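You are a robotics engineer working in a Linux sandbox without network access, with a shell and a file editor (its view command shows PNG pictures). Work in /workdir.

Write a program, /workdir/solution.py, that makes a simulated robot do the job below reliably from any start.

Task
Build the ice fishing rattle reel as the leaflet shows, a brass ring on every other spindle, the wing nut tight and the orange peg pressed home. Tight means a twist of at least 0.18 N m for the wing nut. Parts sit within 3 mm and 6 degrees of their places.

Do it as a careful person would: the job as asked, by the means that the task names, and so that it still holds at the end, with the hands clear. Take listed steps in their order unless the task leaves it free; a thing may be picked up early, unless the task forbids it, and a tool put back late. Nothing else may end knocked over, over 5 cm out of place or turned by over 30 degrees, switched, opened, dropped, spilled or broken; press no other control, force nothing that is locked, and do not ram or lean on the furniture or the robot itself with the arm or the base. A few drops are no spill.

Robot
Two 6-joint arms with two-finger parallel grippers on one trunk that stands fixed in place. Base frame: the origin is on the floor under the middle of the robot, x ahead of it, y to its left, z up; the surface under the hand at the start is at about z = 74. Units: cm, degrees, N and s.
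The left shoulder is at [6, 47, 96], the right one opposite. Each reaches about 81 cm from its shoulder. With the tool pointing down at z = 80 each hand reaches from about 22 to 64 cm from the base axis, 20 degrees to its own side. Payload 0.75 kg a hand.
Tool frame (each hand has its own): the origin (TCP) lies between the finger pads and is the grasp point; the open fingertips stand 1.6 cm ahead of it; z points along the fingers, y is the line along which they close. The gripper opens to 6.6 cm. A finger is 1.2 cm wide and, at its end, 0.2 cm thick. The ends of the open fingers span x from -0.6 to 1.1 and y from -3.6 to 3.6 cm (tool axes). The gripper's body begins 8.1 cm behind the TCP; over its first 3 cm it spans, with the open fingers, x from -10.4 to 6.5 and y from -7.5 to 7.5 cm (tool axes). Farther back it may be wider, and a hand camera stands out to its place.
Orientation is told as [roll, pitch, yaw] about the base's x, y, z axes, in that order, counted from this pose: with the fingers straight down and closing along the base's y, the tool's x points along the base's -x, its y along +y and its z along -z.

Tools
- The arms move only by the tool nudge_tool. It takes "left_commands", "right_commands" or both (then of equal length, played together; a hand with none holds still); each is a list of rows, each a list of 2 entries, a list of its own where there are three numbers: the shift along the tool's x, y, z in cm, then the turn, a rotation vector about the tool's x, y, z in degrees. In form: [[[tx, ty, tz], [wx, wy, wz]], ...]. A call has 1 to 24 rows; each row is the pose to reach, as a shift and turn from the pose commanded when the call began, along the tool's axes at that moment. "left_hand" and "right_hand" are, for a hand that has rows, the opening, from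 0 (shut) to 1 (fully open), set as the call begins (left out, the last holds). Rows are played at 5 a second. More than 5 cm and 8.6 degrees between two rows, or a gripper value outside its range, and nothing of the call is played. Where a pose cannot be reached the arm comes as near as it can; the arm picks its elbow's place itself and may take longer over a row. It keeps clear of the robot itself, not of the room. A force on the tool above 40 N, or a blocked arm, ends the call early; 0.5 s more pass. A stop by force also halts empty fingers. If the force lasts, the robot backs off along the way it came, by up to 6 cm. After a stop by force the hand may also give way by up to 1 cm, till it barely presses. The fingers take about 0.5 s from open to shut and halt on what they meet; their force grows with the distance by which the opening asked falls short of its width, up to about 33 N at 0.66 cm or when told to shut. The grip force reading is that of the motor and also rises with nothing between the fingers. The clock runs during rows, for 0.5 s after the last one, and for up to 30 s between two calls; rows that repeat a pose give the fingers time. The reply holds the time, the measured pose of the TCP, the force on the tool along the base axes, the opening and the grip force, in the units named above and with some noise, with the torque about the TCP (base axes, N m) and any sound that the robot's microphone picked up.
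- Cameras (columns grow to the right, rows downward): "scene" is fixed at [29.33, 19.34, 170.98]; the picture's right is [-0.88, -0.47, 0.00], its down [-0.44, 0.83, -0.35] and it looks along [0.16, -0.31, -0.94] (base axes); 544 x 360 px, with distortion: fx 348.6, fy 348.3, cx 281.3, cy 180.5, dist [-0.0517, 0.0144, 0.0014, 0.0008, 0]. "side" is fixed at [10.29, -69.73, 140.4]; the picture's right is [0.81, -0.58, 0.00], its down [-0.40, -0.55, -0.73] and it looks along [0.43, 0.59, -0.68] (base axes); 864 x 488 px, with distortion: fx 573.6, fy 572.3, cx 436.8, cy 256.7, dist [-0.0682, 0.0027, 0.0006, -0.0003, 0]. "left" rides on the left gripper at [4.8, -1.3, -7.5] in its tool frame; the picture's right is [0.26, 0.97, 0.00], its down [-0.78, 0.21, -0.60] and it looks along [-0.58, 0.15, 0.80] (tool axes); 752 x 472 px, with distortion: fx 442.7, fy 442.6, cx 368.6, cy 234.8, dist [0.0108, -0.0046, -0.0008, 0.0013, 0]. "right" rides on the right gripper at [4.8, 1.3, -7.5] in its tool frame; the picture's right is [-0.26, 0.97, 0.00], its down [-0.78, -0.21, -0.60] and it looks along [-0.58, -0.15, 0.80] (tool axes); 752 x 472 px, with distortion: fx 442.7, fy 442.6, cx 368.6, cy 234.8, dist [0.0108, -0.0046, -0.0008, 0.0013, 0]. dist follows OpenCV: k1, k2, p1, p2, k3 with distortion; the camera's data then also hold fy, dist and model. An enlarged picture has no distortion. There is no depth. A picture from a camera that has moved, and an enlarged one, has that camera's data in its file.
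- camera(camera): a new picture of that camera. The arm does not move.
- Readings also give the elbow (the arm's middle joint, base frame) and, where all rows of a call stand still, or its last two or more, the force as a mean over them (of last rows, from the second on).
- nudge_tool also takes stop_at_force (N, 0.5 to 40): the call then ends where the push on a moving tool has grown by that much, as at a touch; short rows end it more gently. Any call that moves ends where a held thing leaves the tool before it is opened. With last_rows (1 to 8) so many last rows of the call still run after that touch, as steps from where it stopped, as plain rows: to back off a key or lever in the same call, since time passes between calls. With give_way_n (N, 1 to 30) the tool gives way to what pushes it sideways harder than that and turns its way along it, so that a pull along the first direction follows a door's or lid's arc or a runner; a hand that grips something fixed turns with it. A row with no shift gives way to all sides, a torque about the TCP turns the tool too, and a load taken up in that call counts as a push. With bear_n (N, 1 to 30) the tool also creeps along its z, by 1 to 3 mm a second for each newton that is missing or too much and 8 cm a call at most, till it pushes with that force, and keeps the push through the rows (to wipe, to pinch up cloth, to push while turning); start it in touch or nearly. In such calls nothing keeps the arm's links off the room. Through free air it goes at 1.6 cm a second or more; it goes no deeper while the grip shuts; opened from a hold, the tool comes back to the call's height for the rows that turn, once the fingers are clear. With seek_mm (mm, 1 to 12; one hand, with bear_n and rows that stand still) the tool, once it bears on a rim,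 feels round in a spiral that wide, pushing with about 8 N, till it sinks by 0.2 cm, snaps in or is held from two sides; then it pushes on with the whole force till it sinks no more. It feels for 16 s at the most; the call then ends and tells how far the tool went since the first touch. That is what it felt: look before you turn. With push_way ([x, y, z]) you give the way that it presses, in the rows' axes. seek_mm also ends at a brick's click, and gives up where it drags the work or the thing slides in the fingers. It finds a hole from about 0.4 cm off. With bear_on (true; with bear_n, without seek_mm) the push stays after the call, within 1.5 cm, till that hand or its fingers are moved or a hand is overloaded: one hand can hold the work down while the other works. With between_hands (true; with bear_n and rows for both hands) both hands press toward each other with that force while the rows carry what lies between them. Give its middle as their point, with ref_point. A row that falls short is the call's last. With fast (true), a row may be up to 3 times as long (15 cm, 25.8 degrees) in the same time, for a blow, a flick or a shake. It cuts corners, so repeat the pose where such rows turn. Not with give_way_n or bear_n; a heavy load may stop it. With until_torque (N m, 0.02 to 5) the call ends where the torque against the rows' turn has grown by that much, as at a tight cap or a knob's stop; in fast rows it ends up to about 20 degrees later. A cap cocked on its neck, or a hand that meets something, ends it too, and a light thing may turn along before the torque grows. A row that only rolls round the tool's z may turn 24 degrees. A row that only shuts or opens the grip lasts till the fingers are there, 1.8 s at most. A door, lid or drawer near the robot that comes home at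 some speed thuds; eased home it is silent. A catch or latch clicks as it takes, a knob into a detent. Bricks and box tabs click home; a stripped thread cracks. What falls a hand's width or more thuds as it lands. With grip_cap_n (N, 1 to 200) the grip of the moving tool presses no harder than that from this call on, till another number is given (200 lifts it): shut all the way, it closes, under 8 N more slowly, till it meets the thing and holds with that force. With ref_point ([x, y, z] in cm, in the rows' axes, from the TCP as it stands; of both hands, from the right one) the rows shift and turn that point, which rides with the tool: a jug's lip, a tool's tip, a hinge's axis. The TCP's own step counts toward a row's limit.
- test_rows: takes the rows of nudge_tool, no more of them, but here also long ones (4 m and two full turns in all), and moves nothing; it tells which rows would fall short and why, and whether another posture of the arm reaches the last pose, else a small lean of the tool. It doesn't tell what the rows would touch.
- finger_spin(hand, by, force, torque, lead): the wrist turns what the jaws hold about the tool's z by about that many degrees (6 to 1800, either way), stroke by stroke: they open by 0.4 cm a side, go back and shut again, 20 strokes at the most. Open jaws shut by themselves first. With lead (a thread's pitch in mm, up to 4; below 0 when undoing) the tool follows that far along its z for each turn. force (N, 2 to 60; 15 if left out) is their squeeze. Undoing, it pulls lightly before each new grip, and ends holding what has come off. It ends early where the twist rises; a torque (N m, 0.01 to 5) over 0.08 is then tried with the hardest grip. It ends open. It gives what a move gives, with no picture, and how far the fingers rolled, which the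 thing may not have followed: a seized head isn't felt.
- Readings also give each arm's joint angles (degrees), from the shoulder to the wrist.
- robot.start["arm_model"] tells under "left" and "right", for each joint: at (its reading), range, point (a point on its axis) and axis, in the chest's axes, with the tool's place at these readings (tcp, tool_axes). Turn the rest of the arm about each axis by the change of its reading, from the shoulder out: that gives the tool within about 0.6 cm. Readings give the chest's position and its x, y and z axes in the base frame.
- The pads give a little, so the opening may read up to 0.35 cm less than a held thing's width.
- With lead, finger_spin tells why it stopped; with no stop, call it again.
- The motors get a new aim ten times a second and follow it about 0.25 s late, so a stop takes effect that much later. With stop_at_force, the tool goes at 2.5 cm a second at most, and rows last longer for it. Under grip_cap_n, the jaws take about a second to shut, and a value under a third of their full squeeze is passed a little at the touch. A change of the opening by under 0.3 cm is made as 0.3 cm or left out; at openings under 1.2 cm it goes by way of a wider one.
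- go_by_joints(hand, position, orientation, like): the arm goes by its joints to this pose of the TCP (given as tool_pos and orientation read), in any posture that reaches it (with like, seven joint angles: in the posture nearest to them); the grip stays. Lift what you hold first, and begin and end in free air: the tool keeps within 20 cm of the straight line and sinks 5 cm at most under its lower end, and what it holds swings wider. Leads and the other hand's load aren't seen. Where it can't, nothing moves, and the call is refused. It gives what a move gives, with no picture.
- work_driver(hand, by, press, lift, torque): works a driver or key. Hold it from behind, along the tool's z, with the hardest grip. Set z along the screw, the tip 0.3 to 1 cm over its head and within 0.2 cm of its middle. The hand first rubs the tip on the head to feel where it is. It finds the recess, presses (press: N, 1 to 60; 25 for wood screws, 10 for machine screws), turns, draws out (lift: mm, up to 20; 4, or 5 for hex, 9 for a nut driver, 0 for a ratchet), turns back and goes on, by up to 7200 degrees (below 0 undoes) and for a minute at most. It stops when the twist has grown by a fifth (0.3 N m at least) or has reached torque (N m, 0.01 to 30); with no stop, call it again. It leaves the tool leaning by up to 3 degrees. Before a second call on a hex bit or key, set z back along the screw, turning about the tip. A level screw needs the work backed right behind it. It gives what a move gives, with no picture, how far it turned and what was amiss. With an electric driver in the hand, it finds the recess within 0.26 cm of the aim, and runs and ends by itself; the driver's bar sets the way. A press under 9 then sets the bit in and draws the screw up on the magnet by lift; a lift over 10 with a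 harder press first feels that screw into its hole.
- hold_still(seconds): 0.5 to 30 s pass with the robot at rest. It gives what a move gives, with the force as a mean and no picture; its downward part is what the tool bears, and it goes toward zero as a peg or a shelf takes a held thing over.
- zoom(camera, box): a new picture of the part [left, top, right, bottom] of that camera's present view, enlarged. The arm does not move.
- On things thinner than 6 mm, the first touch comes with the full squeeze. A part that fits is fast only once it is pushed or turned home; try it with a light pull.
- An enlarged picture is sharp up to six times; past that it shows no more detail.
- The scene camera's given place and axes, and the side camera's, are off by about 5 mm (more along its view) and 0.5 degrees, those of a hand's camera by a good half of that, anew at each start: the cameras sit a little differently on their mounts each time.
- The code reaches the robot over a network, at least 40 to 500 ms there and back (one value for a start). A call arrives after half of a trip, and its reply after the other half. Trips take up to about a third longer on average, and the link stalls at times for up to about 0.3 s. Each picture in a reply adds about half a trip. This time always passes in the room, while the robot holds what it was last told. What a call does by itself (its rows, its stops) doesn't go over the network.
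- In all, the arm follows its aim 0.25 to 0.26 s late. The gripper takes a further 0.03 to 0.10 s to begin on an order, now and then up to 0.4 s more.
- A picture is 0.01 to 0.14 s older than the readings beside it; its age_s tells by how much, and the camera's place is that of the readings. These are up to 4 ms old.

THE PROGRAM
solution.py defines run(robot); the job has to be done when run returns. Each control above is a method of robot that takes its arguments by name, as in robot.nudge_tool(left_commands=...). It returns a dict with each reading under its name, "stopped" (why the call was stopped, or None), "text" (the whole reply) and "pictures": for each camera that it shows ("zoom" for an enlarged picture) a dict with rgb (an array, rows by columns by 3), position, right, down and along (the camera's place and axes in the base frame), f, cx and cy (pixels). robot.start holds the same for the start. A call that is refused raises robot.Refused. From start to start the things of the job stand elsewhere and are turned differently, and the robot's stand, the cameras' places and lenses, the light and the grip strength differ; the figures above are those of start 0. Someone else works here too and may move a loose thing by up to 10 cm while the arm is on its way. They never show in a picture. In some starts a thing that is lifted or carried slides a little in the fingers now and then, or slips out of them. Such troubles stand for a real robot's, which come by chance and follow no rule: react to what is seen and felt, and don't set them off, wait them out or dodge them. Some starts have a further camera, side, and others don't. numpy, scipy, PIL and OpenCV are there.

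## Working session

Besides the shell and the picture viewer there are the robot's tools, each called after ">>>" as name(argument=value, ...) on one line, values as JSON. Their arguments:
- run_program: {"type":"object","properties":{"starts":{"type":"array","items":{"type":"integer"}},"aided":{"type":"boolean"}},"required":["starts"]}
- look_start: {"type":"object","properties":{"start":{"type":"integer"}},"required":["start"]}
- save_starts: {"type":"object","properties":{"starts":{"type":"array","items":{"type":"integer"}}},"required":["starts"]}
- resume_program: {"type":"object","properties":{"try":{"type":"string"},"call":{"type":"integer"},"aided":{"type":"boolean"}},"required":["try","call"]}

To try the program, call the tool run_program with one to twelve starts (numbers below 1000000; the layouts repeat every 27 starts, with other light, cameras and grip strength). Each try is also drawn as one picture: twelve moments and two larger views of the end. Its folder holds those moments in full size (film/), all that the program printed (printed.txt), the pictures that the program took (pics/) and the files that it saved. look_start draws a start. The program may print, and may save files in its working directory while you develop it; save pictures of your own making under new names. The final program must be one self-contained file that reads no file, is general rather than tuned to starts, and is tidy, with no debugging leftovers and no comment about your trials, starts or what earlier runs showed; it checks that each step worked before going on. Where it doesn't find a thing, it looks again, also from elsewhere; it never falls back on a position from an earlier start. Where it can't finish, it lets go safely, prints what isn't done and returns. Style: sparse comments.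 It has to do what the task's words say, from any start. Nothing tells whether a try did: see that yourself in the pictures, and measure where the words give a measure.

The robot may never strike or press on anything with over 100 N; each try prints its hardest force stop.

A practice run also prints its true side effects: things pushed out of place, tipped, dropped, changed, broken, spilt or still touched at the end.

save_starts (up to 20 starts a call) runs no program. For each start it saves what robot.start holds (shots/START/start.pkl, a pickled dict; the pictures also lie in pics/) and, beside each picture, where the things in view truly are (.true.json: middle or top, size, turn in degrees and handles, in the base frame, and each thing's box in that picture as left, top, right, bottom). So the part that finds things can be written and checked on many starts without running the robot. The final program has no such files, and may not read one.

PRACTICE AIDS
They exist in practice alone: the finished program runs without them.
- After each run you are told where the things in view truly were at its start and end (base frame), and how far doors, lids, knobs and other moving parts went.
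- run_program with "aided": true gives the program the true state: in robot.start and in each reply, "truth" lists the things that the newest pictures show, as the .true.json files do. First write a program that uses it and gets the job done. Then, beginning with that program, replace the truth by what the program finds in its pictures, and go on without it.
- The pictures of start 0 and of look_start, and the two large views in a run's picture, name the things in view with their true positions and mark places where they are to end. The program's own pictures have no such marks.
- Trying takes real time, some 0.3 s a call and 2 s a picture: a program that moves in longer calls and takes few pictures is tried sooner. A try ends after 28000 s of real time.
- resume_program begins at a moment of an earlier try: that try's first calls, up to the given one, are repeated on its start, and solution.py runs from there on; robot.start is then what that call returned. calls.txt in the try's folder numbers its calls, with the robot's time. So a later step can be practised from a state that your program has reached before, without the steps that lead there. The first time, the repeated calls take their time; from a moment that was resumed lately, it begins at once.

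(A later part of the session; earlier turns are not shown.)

```bash
cd /workdir && cat src/30_vision.py src/35_filter.py
```

```text
# ---------------------------------------------------------------- pictures

class Picture:
    def __init__(self, data):
        self.rgb = np.ascontiguousarray(data['rgb'])
        self.size = np.array(self.rgb.shape[1::-1])
        self.f = np.array([data['f'], data.get('fy', data['f'])])
        self.centre = np.array([data['cx'], data['cy']])
        self.dist = data.get('dist')
        u, _, v = np.linalg.svd(np.array([data['right'], data['down'], data['along']]).T)
        self.T = pose(data['position'], u @ v)
        self.tone = cv2.GaussianBlur(20 * np.sqrt(self.rgb.astype('f4') + 8), (0, 0), .7)

    def pixel(self, P):
        """Pixels of points given in the camera's frame."""
        u = P[..., :2] / np.maximum(P[..., 2:], .1)
        if self.dist is not None:
            k, x, y = self.dist, u[..., 0], u[..., 1]
            r = np.minimum(x * x + y * y, 2)
            g = 1 + r * (k[0] + r * (k[1] + r * k[4]))
            u = np.stack([x * g + 2 * k[2] * x * y + k[3] * (r + 2 * x * x),
                          y * g + k[2] * (r + 2 * y * y) + 2 * k[3] * x * y], -1)
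        return u * self.f + self.centre

    def crop(self, middle, radius):
        part = copy.copy(self)
        low = np.clip(middle - radius, 0, self.size - 20).astype(int)
        high = np.clip(middle + radius, low + 20, self.size).astype(int)
        part.rgb, part.tone = (image[low[1]:high[1], low[0]:high[0]].copy() for image in (self.rgb, self.tone))
        part.size, part.centre = high - low, self.centre - low
        return part

    def shows(self, uv, margin=0):
        return ((uv >= margin) & (uv <= self.size - 1 - margin)).all(-1)

    def outline(self, shape, T, cover):
        """The edge points of a shape at T that are in sight, and their directions."""
        eye = inv(T)[:3, 3]
        P, D = shape.edges(eye)
        C = apply(T, P)
        use = self.shows(self.pixel(C), 4) & (C[:, 2] > 1)
        use[use] = ~shape.hides(P[use], eye)
        use[use] = ~cover.hides(C[use], np.zeros(3))
        return P[use], D[use]

    def trace(self, T, P, D):
        uv = self.pixel(apply(T, P))
        along = unit(self.pixel(apply(T, P + .01 * D)) - uv)
        return uv, np.c_[-along[:, 1], along[:, 0]]

    def crossings(self, uv, across, reach):
        """Offset and strength of the picture's edges along each point's normal."""
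        steps = np.arange(-reach - 2, reach + 3)
        line = uv[:, None] + across[:, None] * steps[:, None]
        along = np.c_[across[:, 1], -across[:, 0]][:, None]
        profile = sum(sample(self.tone, line + k * along) for k in (-3, -1.5, 0, 1.5, 3)) / 5
        slope = np.linalg.norm(profile[:, 2:] - profile[:, :-2], axis=2) / 3.5
        a, b, c = slope[:, :-2], slope[:, 1:-1], slope[:, 2:]
        peak = (b > a) & (b >= c)
        return steps[2:-2] + np.where(peak, .5 * (a - c) / np.minimum(a - 2 * b + c, -1e-6), 0), b * peak

    def floor(self):
        """The edge strength that grain alone gives."""
        grain = self.tone[2::4, 2:] - self.tone[2::4, :-2]
        return .35 + .45 * np.percentile(np.linalg.norm(grain, axis=2), 35)

    def search(self, shape, guesses, cover, reach):
        """Slides the outline of each guess over the picture; gives (guess, pose), the best on its edges first."""
        step = int(np.clip(self.f[0] / guesses[0][2, 3] / 22, 1, 5))
        small = cv2.GaussianBlur(cv2.resize(self.tone, None, fx=1 / step, fy=1 / step,
                                            interpolation=cv2.INTER_AREA), (0, 0), .8)
        gx, gy = cv2.Sobel(small, -1, 1, 0) / 8, cv2.Sobel(small, -1, 0, 1) / 8
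        slopes = [np.linalg.norm(gx * np.cos(a) + gy * np.sin(a), axis=2) for a in np.arange(8) * np.pi / 8]
        slopes = [np.sqrt(np.minimum(s, 12)) for s in slopes]
        r = int(reach / step) + 1
        maps = [np.pad(slopes[k] - .6 * slopes[(k + 4) % 8], r + 2) for k in range(8)]
        found = []
        for n, T in enumerate(guesses):
            P, D = self.outline(shape, T, cover)
            if len(P) < 12:
                continue
            uv, across = self.trace(T, P[::1 + len(P) // 300], D[::1 + len(P) // 300])
            ways = np.round(np.arctan2(across[:, 1], across[:, 0]) / np.pi * 8).astype(int) % 8
            spots = np.round((uv + .5) / step + 1.5).astype(int)
            score = sum(maps[k][v:v + 2 * r + 1, u:u + 2 * r + 1] for (u, v), k in zip(spots, ways)) / len(uv)
            for _ in range(2):
                v, u = np.unravel_index(score.argmax(), score.shape)
                ray = apply(T, P.mean(0))
                goal = ray / ray[2] + np.r_[np.array([u - r, v - r]) * step / self.f, 0]
                found.append((score[v, u], n, pose(R=turn_onto(ray, goal)) @ T))
                score[max(v - 4, 0):v + 5, max(u - 4, 0):u + 5] = -9
        return [f[1:] for f in sorted(found, key=lambda f: -f[0])]

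    def fit(self, shape, T, expected, spread, cover):
        """Draws the outline onto the picture's edges, starting at T, under a prior of covariance spread.

        Gives the pose, the information that the edges hold about it, and the share of the outline that was met.
        """
        prior, floor = np.linalg.inv(spread), self.floor()
        coarse = np.clip(self.f[0] / T[2, 3] * .09, 3, 12)
        for n, gate in enumerate(np.r_[np.geomspace(coarse, 1.1, 7), 1, 1]):
            if n in (0, 2, 5):
                P, D = self.outline(shape, T, cover)
                if len(P) < 12:
                    return T, np.zeros((6, 6)), 0.
            uv, across = self.trace(T, P, D)
            C = apply(T, P)
            g = across * self.f / C[:, 2:]
            g = np.c_[g, -(g * C[:, :2]).sum(1) / C[:, 2]] @ T[:3, :3]
            J = np.c_[g, np.cross(P, g)]
            where, strength = self.crossings(uv, across, int(2 * gate + 2))
            worth = np.sqrt(np.clip(strength - floor, 0, 10) / 10)
            rows, x, pull = np.arange(len(P)), np.zeros(6), offset(T, expected)
            for _ in range(4):
                weights = worth * np.exp(-.5 * ((where - (J @ x)[:, None]) / gate) ** 2)
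                best = weights.argmax(1)
                w = weights[rows, best] * min(.7, 20 / len(P))
                info = J.T @ (J * w[:, None])
                x = np.linalg.solve(info + prior, J.T @ (w * where[rows, best]) + prior @ pull)
            T = bump(T, x)
        met = (np.abs(where - (J @ x)[:, None]) < 1.2) & (strength > 1.5 * floor)
        return T, info, met.any(1).sum() / (len(P) + 8)


def sample(image, uv):
    uv = uv.astype('f4')
    return cv2.remap(image, uv[..., 0], uv[..., 1], cv2.INTER_LINEAR, borderMode=cv2.BORDER_REPLICATE)


# ---------------------------------------------------------------- where things are

def spread(across, up, tilt, turn):
    return np.array([across, across, up, tilt * DEG, tilt * DEG, turn * DEG])


class Filter:
    """A Kalman filter over the errors of all frames: arms, cameras and things."""
    NOISE = np.diag(spread(.012, .012, .05, .05) ** 2)

    def __init__(self):
        self.x, self.P = np.zeros(0), np.zeros((0, 0))

    def add(self, count):
        self.x, self.P = np.pad(self.x, (0, count)), np.pad(self.P, (0, count))
        return np.arange(len(self.x) - count, len(self.x))

    def forget(self, slots):
        self.x[slots] = self.P[slots] = self.P[:, slots] = 0

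    def loosen(self, slots, by):
        self.P[slots, slots] += np.square(by)

    def predict(self, camera, thing):
        """The thing's pose from the camera, its Jacobian and its covariance."""
        T = inv(camera.at()) @ thing.at()
        H = np.zeros((6, len(self.x)))
        for i in set(camera.chain()) ^ set(thing.chain()):
            self.x[i] += 1e-5
            H[:, i] = offset(T, inv(camera.at()) @ thing.at()) / 1e-5
            self.x[i] -= 1e-5
        return T, H, H @ self.P @ H.T + self.NOISE

    def update(self, camera, thing, seen, info):
        before = self.x.copy()
        for _ in range(2):
            T, H, S = self.predict(camera, thing)
            gain = self.P @ H.T @ np.linalg.inv(S)
            self.x = before + gain @ (offset(T, seen) + H @ (self.x - before))
        self.P = self.P - gain @ (S - np.linalg.inv(np.linalg.inv(S) + info)) @ gain.T


class Frame:
    """A pose on a parent frame, with an error in the filter."""

    def __init__(self, belief, parent, T, doubt):
        self.belief, self.slots = belief, belief.add(6)
        self.put(parent, T, doubt)

    def put(self, parent, T, doubt, lie=np.eye(4)):
        self.parent, self.base, self.lie = parent, T, lie
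        self.belief.forget(self.slots)
        self.loosen(doubt)

    def loosen(self, doubt):
        self.belief.loosen(self.slots, doubt)

    def local(self):
        x = self.belief.x[self.slots]
        return self.base @ pose(x[:3], expm([x[3], x[4], 0]) @ rz(x[5])) @ self.lie

    def at(self):
        return self.local() if self.parent is None else self.parent.at() @ self.local()

    def chain(self):
        return list(self.slots) + ([] if self.parent is None else self.parent.chain())


class Seat:
    """A fixed pose on a frame."""

    def __init__(self, parent, T):
        self.parent, self.T = parent, T

    def local(self):
        return self.T

    def at(self):
        return self.parent.at() @ self.T

    def place(self):
        return self.at()[:3, 3]

    def chain(self):
        return self.parent.chain()


class Thing(Frame):
    def __init__(self, belief, kind, parent=None):
        super().__init__(belief, parent, np.eye(4), np.zeros(6))
        self.kind, self.name, self.shape, self.period = kind, kind.name, kind.shape, kind.period

    def place(self):
        return self.at()[:3, 3]

    def lying(self):
        return self.lie[2, 2] < .5

    def lose(self):
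        self.put(None, np.eye(4), np.zeros(6))

    def lost(self):
        return self.place()[2] < TABLE / 2

    def slack(self):
        """How far the thing may have moved unnoticed: on the bench, on another thing or in the fingers."""
        turn = 10 if self.period or self.lying() else 0
        if self.parent is None:
            return spread(.6, 0, 0, turn)
        return spread(.05, .1, 1, turn) if isinstance(self.parent, Thing) else spread(.4, .4, 8, turn)

    def hosts(self):
        """The thing itself and all that it sits on."""
        return [self] + (self.parent.hosts() if isinstance(self.parent, Thing) else [])


def match(picture, camera, thing, shape, cover):
    """Looks for the shape where the filter allows the thing to be; gives a score and what the filter would take in."""
    belief, before = thing.belief, thing.belief.x
    T, H, S = belief.predict(camera, thing)
    middle = apply(T, shape.skin.mean(0))
    if middle[2] < 1:
        return 0., None
    view = turn_onto(middle, UP) @ T[:3, :3]
    *across, deep = np.sqrt(np.diag(view @ S[:3, :3] @ view.T))
    size, distance = np.ptp(shape.skin, axis=0).max() / 2, np.linalg.norm(middle)
    spin = np.r_[0, 0, 0, thing.lie[2, :3]]
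    turn_doubt = min(2.5 * np.sqrt(spin @ S @ spin), np.pi if thing.lying() else thing.period / 2)
    turns = spaced(-turn_doubt, turn_doubt, .4 / size) if turn_doubt * size > .2 else [0.]
    scale_doubt = 2 * deep / distance
    scales = spaced(1 - scale_doubt, 1 + scale_doubt, .2 / size) if scale_doubt * size > .25 else [1.]
    guesses = []
    for a in turns:
        belief.x = before + a * belief.P @ H.T @ spin / (spin @ S @ spin)
        G = inv(camera.at()) @ thing.at()
        guesses += [(belief.x, a * a / (spin @ S @ spin), shifted(G, (k - 1) * middle)) for k in scales]
    reach = (3.5 * max(across) + .15) * picture.f[0] / distance
    best = 0., None
    for k, start in picture.search(shape, [guess[2] for guess in guesses], cover, reach)[:4]:
        belief.x, odd, _ = guesses[k]
        T, _, S = belief.predict(camera, thing)
        seen, info, share = picture.fit(shape, start, T, S, cover)
        miss = offset(T, seen)
        odd += miss @ np.linalg.solve(S, miss)
        TRACE('cand', thing, picture, seen, cover, share, odd, miss)
        score = share - .005 * odd - .02 * max(odd - 16, 0)
        if score > best[0]:
            best = score, (belief.x, seen, info)
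    belief.x = before
    return best


def sight(picture, camera, thing, cover, least=.5, shape=None):
    """Tells whether the thing is where the filter allows it to be; if so, the filter takes it in."""
    score, found = match(picture, camera, thing, shape or thing.shape, cover)
    TRACE('sight', thing, picture, camera, cover, score > least, found, shape or thing.shape)
    if score > least:
        thing.belief.x, seen, info = found
        thing.belief.update(camera, thing, seen, info)
    return score > least
```

```bash
cd /workdir && cat src/40_arm.py src/50_bench.py src/55_survey.py
```

```text
# ---------------------------------------------------------------- arms

UPPER_ARM, FOREARM, WRIST, BEND = 30.58, 30.0, 19.97, 11.23 * DEG
LOWEST = np.array([-120, -60, 20, -150, 14, -168]) * DEG
HIGHEST = np.array([120, 68, 150, 150, 120, 168]) * DEG
FINGERS_DOWN = np.diag([-1., 1, -1])


def forward(q):
    """The tool's pose from the shoulder."""
    turn = rz(q[0])
    fore = turn @ ry(q[1] + q[2])
    R = fore @ rz(q[3]) @ ry(q[4]) @ rz(q[5])
    return pose(turn @ ry(q[1] + BEND)[:, 2] * UPPER_ARM + fore[:, 2] * FOREARM + R[:, 2] * WRIST, R)


def backward(T):
    w = T[:3, 3] - WRIST * T[:3, 2]
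    d, line = np.linalg.norm(w), np.arctan2(np.hypot(w[0], w[1]), w[2])
    a = np.arccos(np.clip((UPPER_ARM ** 2 + d * d - FOREARM ** 2) / (2 * UPPER_ARM * d), -1, 1))
    b = np.arccos(np.clip((FOREARM ** 2 + d * d - UPPER_ARM ** 2) / (2 * FOREARM * d), -1, 1))
    M = (rz(bearing(w)) @ ry(line + b)).T @ T[:3, :3]
    return np.array([bearing(w), line - a - BEND, a + b + BEND, np.arctan2(M[1, 2], M[0, 2]),
                     np.arccos(np.clip(M[2, 2], -1, 1)), np.arctan2(M[2, 1], -M[2, 0])])


def loads(q):
    """Gravity's torque on each joint, roughly from -1 to 1."""
    upper, s, c = np.sin(q[1] + BEND), np.sin(q[1] + q[2]), np.cos(q[1] + q[2])
    hand = s * np.cos(q[4]) + c * np.cos(q[3]) * np.sin(q[4])
    return np.array([0, .55 * upper + .35 * s + .1 * hand, .78 * s + .22 * hand, -s * np.sin(q[3]) * np.sin(q[4]),
                     c * np.sin(q[4]) + s * np.cos(q[3]) * np.cos(q[4]), 0])


def margin(q):
    """How far a posture is from the joints' limits, a stretched elbow and a straight wrist."""
    return min((q - LOWEST).min(), (HIGHEST - q).min(), q[2] - 36 * DEG)


class Arm:
    """One arm. q is what its joints read; at() is where the tool truly is, as far as the filter knows."""
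    DOUBT = np.r_[np.array([1, 1, 1, 2, 2, 2, .6, .6, .8, .8]) * DEG, .2, .12, .08, .2]
    SAG = np.array([0, 1.45, .62, .4, .2, 0]) * DEG
    PLAY = np.array([[.12, .35, .35, .24, .22, .25], [0, .65, 0, 0, 0, 0]]) * DEG
    STIFFNESS = np.array([16000, 16000, 16000, 2000, 2000, 2000])

    def __init__(self, robot, side, belief):
        self.robot, self.side, self.belief = robot, side, belief
        self.sign = 1 if side == 'left' else -1
        self.shoulder = np.array([6., 47 * self.sign, 96])
        self.slots = belief.add(len(self.DOUBT))
        belief.loosen(self.slots, self.DOUBT)
        self.trim = np.zeros((2, 6))
        self.take(robot.start)
        self.aim = None
        self.first = Picture(robot.start['pictures'][side])
        self.mount = inv(self.read) @ self.first.T
        self.camera = Frame(belief, self, self.mount, spread(.2, .45, .25, .25))
        self.load, self.snapped = None, False

    def take(self, reply):
        roll, pitch, yaw = np.array(reply[self.side + '_orientation']) * DEG
        self.read = pose(reply[self.side + '_tool_pos'], rz(yaw) @ ry(pitch) @ expm([roll, 0, 0]) @ FINGERS_DOWN)
        self.q = backward(shifted(self.read, -self.shoulder))
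        self.width, self.reply = reply[self.side + '_width'], reply

    def error(self, q):
        x = self.belief.x[self.slots]
        return x[:6] + np.r_[0, x[6:10], 0] * loads(q)

    def root(self):
        return self.shoulder + self.belief.x[self.slots[10]] * UP

    def at(self, q=None):
        q = self.q if q is None else q
        return shifted(forward(q + self.error(q)), self.root()) @ pose(self.belief.x[self.slots[11:]])

    def chain(self):
        return list(self.slots)

    def joints(self, T):
        q = backward(shifted(T @ pose(-self.belief.x[self.slots[11:]]), -self.root()))
        return q - self.error(q - self.error(q))

    def picture(self, box=None):
        if box is None:
            picture = Picture(self.robot.camera(camera=self.side)['pictures'][self.side])
        else:
            picture = Picture(self.robot.zoom(camera=self.side, box=box)['pictures']['zoom'])
        self.q = backward(shifted(picture.T @ inv(self.mount), -self.shoulder))
        return picture

    def anchor(self):
        """Rows count from the commanded pose; this makes that pose known again."""
        self.aim = shifted(forward(self.q + self.lead(self.q, 0)), self.shoulder)
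        M = self.aim[:3, :3] @ FINGERS_DOWN
        angles = np.array([np.arctan2(M[2, 1], M[2, 2]), -np.arcsin(M[2, 0]), bearing(M[:, 0])]) / DEG
        self.take(self.robot.go_by_joints(hand=self.side, position=self.aim[:3, 3].tolist(),
                                          orientation=angles.tolist(), like=list(self.reply[self.side + '_joint angles'])))

    def play(self, aims, opening=None, **options):
        """Commands these joint angles, one after another; tells why the arm stopped early, if it did."""
        last = self.aimed()
        poses = [self.aim]
        for q in aims:
            rolls = np.abs(q - last)[:5].max() < 1e-6
            step = offset(forward(last), forward(q))
            turn = max(np.abs(q - last).max(), np.linalg.norm(step[3:]))
            n = int(max(np.linalg.norm(step[:3]) / 4.7, turn / ((23.5 if rolls else 8.2) * DEG))) + 1
            poses += [shifted(forward(last + (q - last) * k / n), self.shoulder) for k in range(1, n + 1)]
            last = q
        if opening is not None:
            options[self.side + '_hand'] = float(np.clip(opening / FULL_OPENING, 0, 1))
        for i in range(1, len(poses), 24):
            rows = [offset(self.aim, T) for T in poses[i:i + 24]]
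            options[self.side + '_commands'] = [[x[:3].tolist(), (x[3:] / DEG).tolist()] for x in rows]
            self.take(self.robot.nudge_tool(**options))
            self.aim = poses[i + len(rows) - 1]
            self.snapped |= 'snap' in self.reply['text']
            TRACE('reply', self)
            if self.reply['stopped']:
                self.aim = None
                if self.load and 'left the tool' in self.reply['stopped']:
                    raise Trouble(f'the {self.load.name} slipped out of the fingers')
                return self.reply['stopped']

    def lead(self, q, way):
        """How far the command must be ahead of joints that move this way, against weight and friction."""
        load = loads(q)
        return self.trim[0] - self.SAG * load + way * (self.PLAY[0] + self.PLAY[1] * np.abs(load) + self.trim[1])

    def follow(self, path, opening=None, free=True, extra=0., **options):
        """Goes along a path of joint readings and eases into its end."""
        if self.aim is None:
            self.anchor()
        way, aims, mark, q0 = np.zeros(6), [], self.q, self.q
        before = path[-2] if len(path) > 1 else self.q
        if np.abs(path[-1] - before).max() > DEG:
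            path = path[:-1] + [before + k * (path[-1] - before) for k in (.6, .9, 1)]
        for q in path:
            moved = np.abs(q - mark) > np.array([.03, .05, .06, .1, .1, .15]) * DEG
            way, mark = np.where(moved, np.sign(q - mark), way), np.where(moved, q, mark)
            aims.append(q + self.lead(q, way))
        aims = list(np.array(aims) + extra)
        stopped = self.play(aims + aims[-1:], opening, **options)
        short = path[-1] - self.q
        TRACE('move', self, q0, path, aims[-1], way, free, stopped)
        if free and stopped:
            raise Trouble(f'the {self.side} arm was stopped on its way')
        if free and np.abs(short).max() > 2.5 * DEG:
            self.aim = None
        elif free:
            self.trim += .12 * np.clip(short, -.5 * DEG, .5 * DEG) * [np.abs(way), .5 * way]
        return stopped

    def tip(self):
        return apply(self.at(), FINGERTIP)

    def jacobian(self, point):
        return np.array([apply(self.at(self.q + d), point) - apply(self.at(), point) for d in np.eye(6) * 1e-4]).T / 1e-4

    def line(self, start, goal, step):
        """Joint readings along a straight line of the tool."""
        x = offset(start, goal)
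        n = int(max(np.linalg.norm(x[:3]) / step, np.linalg.norm(x[3:]) / (2.2 * step * DEG))) + 1
        return [self.joints(bump(start, x * k / n)) for k in range(1, n + 1)]

    def glide(self, goal, step=1.5, **options):
        return self.follow(self.line(self.at(), goal, step), **options)

    def aimed(self):
        if self.aim is None:
            self.anchor()
        return backward(shifted(self.aim, -self.shoulder))

    def grip(self, opening, rows=3, **options):
        return self.play([self.aimed()] * rows, opening, **options)

    def roll(self, angle, step, opening=None, wait=0, **options):
        """Turns the last joint alone, after some rows of rest for the fingers."""
        q = self.aimed()
        return self.play([q + a * np.eye(6)[5] for a in [0] * wait + list(spaced(0, angle, step)[1:])], opening, **options)

    def springs(self, force):
        """How far the joints' commands must go on for the fingertips to push with this force."""
        return self.jacobian(FINGERTIP).T @ force / self.STIFFNESS

    def arc(self, q0, q1, floor):
        """Joint readings from one posture to another, raised where the fingertips would dip under the floor."""
        A, B = self.at(q0), self.at(q1)
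        n = int(max(np.abs(q1 - q0).max() / (6 * DEG), np.linalg.norm(A[:3, 3] - B[:3, 3]) / 3.5)) + 1
        path = []
        for k in range(1, n):
            q = q0 + (q1 - q0) * k / n
            for _ in range(3):
                tip = apply(self.at(q), FINGERTIP) - self.shoulder
                q[1] -= max(floor - self.shoulder[2] - tip[2], 0) / max(np.hypot(tip[0], tip[1]), 20)
            path.append(q)
        return path + [q1]


# ---------------------------------------------------------------- the bench and what is on it

class Bench:
    def __init__(self, robot):
        self.robot, self.belief = robot, Filter()
        self.arms = [Arm(robot, side, self.belief) for side in ('left', 'right')]
        self.things = []

    def add(self, name):
        self.things.append(Thing(self.belief, KINDS[name]))
        return self.things[-1]

    def cover(self, camera, but=None):
        """All that may hide a thing from a camera, in that camera's frame."""
        solids = [(t.shape, t.at()) for t in self.things if t is not but]
        solids += [(shape, arm.at() @ T) for arm in self.arms for shape, T in jaws(arm.width)]
        solids += [(shape, arm.at()) for arm in self.arms if arm.slots[0] not in camera.chain() for shape in HOUSING]
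        back = inv(camera.at())
        return Group((PLATFORM, back), *[(shape, back @ T) for shape, T in solids])

    def find_fingers(self, arm, picture):
        """The fingers in the picture tell how the camera sits on the hand."""
        tips = Thing(self.belief, Kind('fingers', Group(*jaws(arm.width, [FINGER]))), arm)
        return sight(picture, arm.camera, tips, Group(*[(s, inv(arm.camera.local()) @ T)
                                                       for s, T in jaws(arm.width, [KNUCKLE])]), .3)

    def snapshot(self, arm, things):
        """A picture of the hand's camera, enlarged as far as these things are sure to stay in it."""
        spots = []
        for thing in things:
            T, _, S = self.belief.predict(arm.camera, thing)
            P = apply(T, thing.shape.skin)
            room = (3 * np.sqrt(np.linalg.eigvalsh(S[:3, :3])[1]) + .4) * arm.first.f[0] / P[:, 2:].clip(4)
            spots += [arm.first.pixel(P) - room, arm.first.pixel(P) + room]
        size = arm.first.size
        low, high = np.vstack(spots).min(0).clip(0, size), np.vstack(spots).max(0).clip(0, size)
        half = size * max(((high - low) / size).max(), .25) / 2
        if half[0] > .42 * size[0]:
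            return arm.picture()
        middle = np.clip((low + high) / 2, half, size - half)
        return arm.picture([int(v) for v in np.r_[middle - half, middle + half]])

    def see(self, arm, *things):
        return self.read(self.snapshot(arm, things), arm.camera, things)

    def shown(self, picture, camera, thing):
        """How much of a thing's outline is in sight; from 1 on it is enough to go by."""
        T = inv(camera.at()) @ thing.at()
        eye = inv(T)[:3, 3]
        full = (~thing.shape.hides(thing.shape.edges(eye)[0], eye)).sum()
        return len(picture.outline(thing.shape, T, self.cover(camera, thing))[0]) / np.clip(.2 * full, 20, 90)

    def read(self, picture, camera, things):
        """Finds these things in a picture, the one that shows most first; tells which were found."""
        found, pinned, shown = {}, [], {t: self.shown(picture, camera, t) for t in things}
        for thing in sorted(things, key=lambda t: shown[t] * len(t.shape.skin) ** .5, reverse=True):
            cover = self.cover(camera, thing)
            found[thing] = shown[thing] > 1 and sight(picture, camera, thing, cover)
            if shown[thing] > 1.5 and not found[thing]:
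                before = self.belief.P.copy()
                for host in thing.hosts()[:1 if thing.name == 'spindle' else None]:
                    host.loosen(host.slack() * (host not in pinned))
                found[thing] = sight(picture, camera, thing, cover, .55)
                if not found[thing]:
                    self.belief.P = before
            pinned += thing.hosts() * bool(found[thing])
        return [found[t] for t in things]


def viewpoint(target, azimuth, tilt, distance, angle=23 * DEG):
    """The tool's pose at which its camera has the target at this distance, just beyond the fingertips."""
    R = facing(azimuth, tilt)
    return pose(target - R @ [4.8 - distance * np.sin(angle), 0, distance * np.cos(angle) - 7.5], R)


# ---------------------------------------------------------------- the view from above

SCALE = 11
NEAR, FAR = np.array([12., -58]), np.array([86., 66])


def from_above(picture, camera, zoom=None):
    """Redraws a picture as if its camera looked straight down, sharpened by enlargements; gives it and its camera."""
    eye = camera.at()[:3, 3]
    y, x = np.meshgrid(np.arange(FAR[1], NEAR[1], -1 / SCALE), np.arange(FAR[0], NEAR[0], -1 / SCALE))
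    points = apply(inv(camera.at()), np.stack([x, y, 0 * x + TABLE], -1))
    spots = picture.pixel(points)
    shown = picture.shows(spots) & (np.hypot(x - eye[0], y - eye[1]) < 1.3 * (eye[2] - TABLE))
    plain = sample(picture.rgb, spots) * shown[..., None].astype('u1')
    rgb = plain.copy()
    if zoom:
        size = picture.size / min(6, SCALE * np.median(points[..., 2]) / picture.f[0])
        for box in tiles(spots[shown & (x > 17) & (x < 75)][::37], size, picture.size):
            tile = zoom(box)
            uv = tile.pixel(points)
            inside = tile.shows(uv, 1) & shown
            fine = sample(tile.rgb, uv)[inside]
            if len(fine):
                rgb[inside] = (fine * np.median((plain[inside] + 1.) / (fine + 1.), axis=0)).clip(0, 255)
    view = Picture(dict(rgb=rgb, position=eye, right=[0, -1, 0], down=[-1, 0, 0], along=[0, 0, -1],
                        f=SCALE * (eye[2] - TABLE), cx=SCALE * (FAR[1] - eye[1]), cy=SCALE * (FAR[0] - eye[0])))
    return view, Seat(camera, inv(camera.at()) @ view.T)


def tiles(spots, size, limit):
    """Overlapping boxes of one size that cover these pixels."""
    step = size - 10
    for v in np.arange(spots[:, 1].min(), spots[:, 1].max(), step[1]):
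        row = spots[(spots[:, 1] >= v) & (spots[:, 1] <= v + step[1]), 0]
        for u in np.arange(row.min(), row.max(), step[0]):
            corner = np.clip([u - 5, v - 5], 0, limit - size)
            yield [int(c) for c in np.r_[corner, corner + size]]


def colours(picture):
    """For each colour, from 0 to 1, how much each pixel stands out from the bench in that way."""
    def ramp(v, low, high):
        return np.clip((v - low) / (high - low), 0, 1)
    level = np.log(cv2.GaussianBlur(picture.rgb, (0, 0), .8).astype('f4') + 6)
    ground = cv2.medianBlur(cv2.resize(picture.rgb, None, fx=1 / 8, fy=1 / 8, interpolation=cv2.INTER_AREA), 31)
    light = (level - np.log(cv2.resize(ground, level.shape[1::-1]).astype('f4') + 6)).mean(2)
    r, g, b = cv2.split(level - np.median(level[picture.rgb.any(2)], axis=0))
    plain = 1 - ramp(r - b, .12, .3)
    slope = np.linalg.norm(np.dstack([cv2.Sobel(picture.tone, -1, k, 1 - k) for k in (0, 1)]), axis=2) / 8
    glints = ramp(cv2.GaussianBlur(slope, (0, 0), 1.5), 5, 14)
    return {'tan': 1 - plain, 'red': ramp(r - g, .3, .55), 'green': ramp(g - r, .08, .25),
            'white': plain * ramp(light, .1, .25), 'black': plain * ramp(-light, .22, .5),
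            'steel': glints, 'brass': glints * (1 - .35 * plain)}


def silhouette(picture, points):
    mask, uv = np.zeros(picture.size[::-1], 'u1'), picture.pixel(points[points[:, 2] > 2])
    return cv2.fillConvexPoly(mask, cv2.convexHull(uv.round().astype('i4')), 1) if len(uv) else mask


def on_bench(picture, uv, height=0.):
    """The points at this height that show in these pixels of the view from above."""
    depth = picture.T[2, 3] - TABLE - height
    return apply(picture.T, np.insert((np.asarray(uv) - picture.centre) / picture.f, 2, 1, axis=-1) * depth)


def find_leaflet(picture):
    """The pose of the middle of the leaflet's foot."""
    blue = cv2.blur(picture.rgb[..., 2], (3, 3))
    far = blue[:len(blue) // 3]
    paper = blue > (np.percentile(far, 95) + np.median(blue[blue > 0])) / 2
    paper = cv2.morphologyEx(paper.astype('u1'), cv2.MORPH_CLOSE, np.ones((7, 7)))
    paper = cv2.morphologyEx(paper, cv2.MORPH_OPEN, np.ones((5, 5)))
    outlines = cv2.findContours(paper, cv2.RETR_EXTERNAL, cv2.CHAIN_APPROX_SIMPLE)[0]
    hull = cv2.convexHull(max(outlines, key=lambda c: cv2.contourArea(c) * (c[:, 0, 1].min() < len(far))))
    corners = on_bench(picture, cv2.approxPolyDP(hull, .8 * SCALE, True)[:, 0])
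    a, b = max(zip(corners, np.roll(corners, -1, axis=0)), key=lambda side: side[1][1] - side[0][1])
    return upright(*(a + b)[:2] / 2, TABLE, bearing(b - a) - np.pi / 2)


def find_edge(picture):
    """How far ahead of the robot the bench begins."""
    slope = np.linalg.norm(picture.tone[4:] - picture.tone[:-4], axis=2)[:, 27 * SCALE:-24 * SCALE]
    slope = np.median(cv2.dilate(slope, np.ones((7, 1))), axis=1)
    x = FAR[0] - (np.arange(len(slope)) + 5) / SCALE
    return np.r_[x[(x < 34) & (slope > 9 + 1.3 * np.median(slope))], 16][0]


def likely_places(picture, stain, shape, period, count):
    """The poses on the bench at which the shape's footprint is most filled and least surrounded by its colour."""
    low = shape.skin[shape.skin[:, 2] < 3.3]
    size, height = np.linalg.norm(low[:, :2], axis=1).max(), low[:, 2].max() * .7
    step = 1 if size < 2.5 else 2 if size < 5 else 4
    stain = cv2.resize(stain, None, fx=1 / step, fy=1 / step, interpolation=cv2.INTER_AREA)
    r, rim = int((size + 1.2) * SCALE / step), int(.9 * SCALE / step)
    turns = spaced(0, period, min(1.2 / size, .4))[:-1] if period else [0.]
    scores = []
    for a in turns:
        inner = np.zeros((2 * r + 1, 2 * r + 1), 'f4')
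        cv2.fillConvexPoly(inner, cv2.convexHull(np.round(r - (low @ rz(a).T)[:, 1::-1] * SCALE / step).astype('i4')), 1)
        outer = cv2.dilate(inner, cv2.getStructuringElement(cv2.MORPH_ELLIPSE, (2 * rim + 1,) * 2)) - inner
        scores.append(cv2.filter2D(stain, -1, inner / inner.sum() - outer / outer.sum()))
    score, ways, places = np.max(scores, 0), np.argmax(scores, 0), []
    while len(places) < count and score.max() > .15:
        v, u = np.unravel_index(score.argmax(), score.shape)
        x, y, _ = on_bench(picture, (np.array([u, v]) + .5) * step - .5, height)
        places.append(upright(x, y, TABLE, turns[ways[v, u]]))
        cv2.circle(score, (int(u), int(v)), max(r // 3, int(2 * SCALE / step)), 0, -1)
    return places


class Surveyor(Bench):
    def __init__(self, robot):
        super().__init__(robot)
        self.scene = Frame(self.belief, None, Picture(robot.start['pictures']['scene']).T, spread(.5, 1, .5, .5))
        self.leaflet = self.edge = None
        counts = {'disc': 2, 'ring': 3, 'spindle': 6}
        self.parts = {name: [self.add(name) for _ in range(counts.get(name, 1))] for name in KINDS}
        self.base, self.rack, self.tray = (self.parts[name][0] for name in ('reel arm', 'rack', 'tray'))
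        for spindle, T in zip(self.parts['spindle'], RACK_SEATS):
            spindle.put(self.rack, T, spread(.1, .02, 1.5, 0))
        for name, T in TRAY_SEATS.items():
            self.parts[name][0].put(self.tray, T, spread(.15, .02, .1, 0))

    def loose(self):
        return [t for t in self.things if t.parent is None]

    def whole(self, thing):
        """The shape of a thing with all that sits on it."""
        return Group(*[(t.shape, inv(thing.at()) @ t.at()) for t in self.things if thing in t.hosts()])

    def glance(self, view, camera, thing):
        """The arguments for finding a thing, with all on it, in a view from above."""
        shape, back = self.whole(thing), inv(camera.at())
        uv = view.pixel(apply(back @ thing.at(), shape.skin))
        near = [t for t in self.things if thing not in t.hosts() and np.linalg.norm(t.place() - thing.place()) < 25]
        return dict(picture=view.crop((uv.min(0) + uv.max(0)) / 2, np.ptp(uv, axis=0) / 2 + 5 * SCALE), camera=camera,
                    thing=thing, shape=shape, cover=Group(*[(t.shape, back @ t.at()) for t in near]))

    def locate(self, view, camera, stains, thing):
        """Looks for a lost thing all over the bench, save where other things are."""
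        back = inv(camera.at())
        taken = (~view.rgb.any(2)).astype('u1')
        taken[int((FAR[0] - self.edge + 3) * SCALE):] = 1
        solids = [(t.shape.skin, t.at()) for t in self.things if not t.lost()] + [(LEAFLET.points, self.leaflet.at())]
        solids += [(shape.points, arm.at() @ T) for arm in self.arms for shape, T in jaws(arm.width)]
        for points, T in solids:
            taken |= silhouette(view, apply(back @ T, points))
        stain = stains[thing.kind.colour] * (1 - cv2.dilate(taken, np.ones((9, 9))))
        shape, best = self.whole(thing), (.75, None)
        for lie in thing.kind.lies:
            period = thing.period if lie is STANDING else 2 * np.pi
            turn = 0 if not period else 30 if period < 2 else 60 / np.ptp(shape.skin, axis=0).max() ** .7
            for T in likely_places(view, stain, Group((shape, lie)), period, 5):
                thing.put(None, T, spread(.6, .02, .1, turn), lie)
                score, found = match(**self.glance(view, camera, thing))
                if score > .5:
                    fill = cv2.mean(stain, silhouette(view, apply(found[1], shape.skin)))[0]
                    TRACE('note', '    ', thing.name, T[:2, 3], round(fill, 2), round(score, 2), level=1.5)
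                    if fill > .3 and score + .4 * fill > best[0]:
                        T = camera.at() @ found[1] @ inv(lie)
                        best = score + .4 * fill, (upright(*T[:2, 3], TABLE, yaw_of(T)), spread(1, .02, .1, min(turn, 9)), lie)
        if best[1]:
            thing.put(None, *best[1])
        if not (best[1] and sight(**self.glance(view, camera, thing), least=.4)):
            thing.lose()

    def locate_lost(self, view, camera):
        stains = colours(view)
        for thing in self.loose():
            if thing.lost():
                self.locate(view, camera, stains, thing)

    def take_stock(self):
        """Finds all loose things with the scene camera: first where they were, else anywhere."""
        view, camera = from_above(Picture(self.robot.camera(camera='scene')['pictures']['scene']), self.scene,
                                  lambda box: Picture(self.robot.zoom(camera='scene', box=box)['pictures']['zoom']))
        if self.leaflet is None:
            self.leaflet, self.edge = Seat(self.scene, inv(self.scene.at()) @ find_leaflet(view)), find_edge(view)
        for thing in self.loose():
            if not thing.lost():
                thing.loosen(spread(.3, 0, 0, 2 if thing.period or thing.lying() else 0))
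                if not sight(**self.glance(view, camera, thing), least=.58):
                    thing.lose()
        self.locate_lost(view, camera)
        TRACE('stock', self, view, camera)
```

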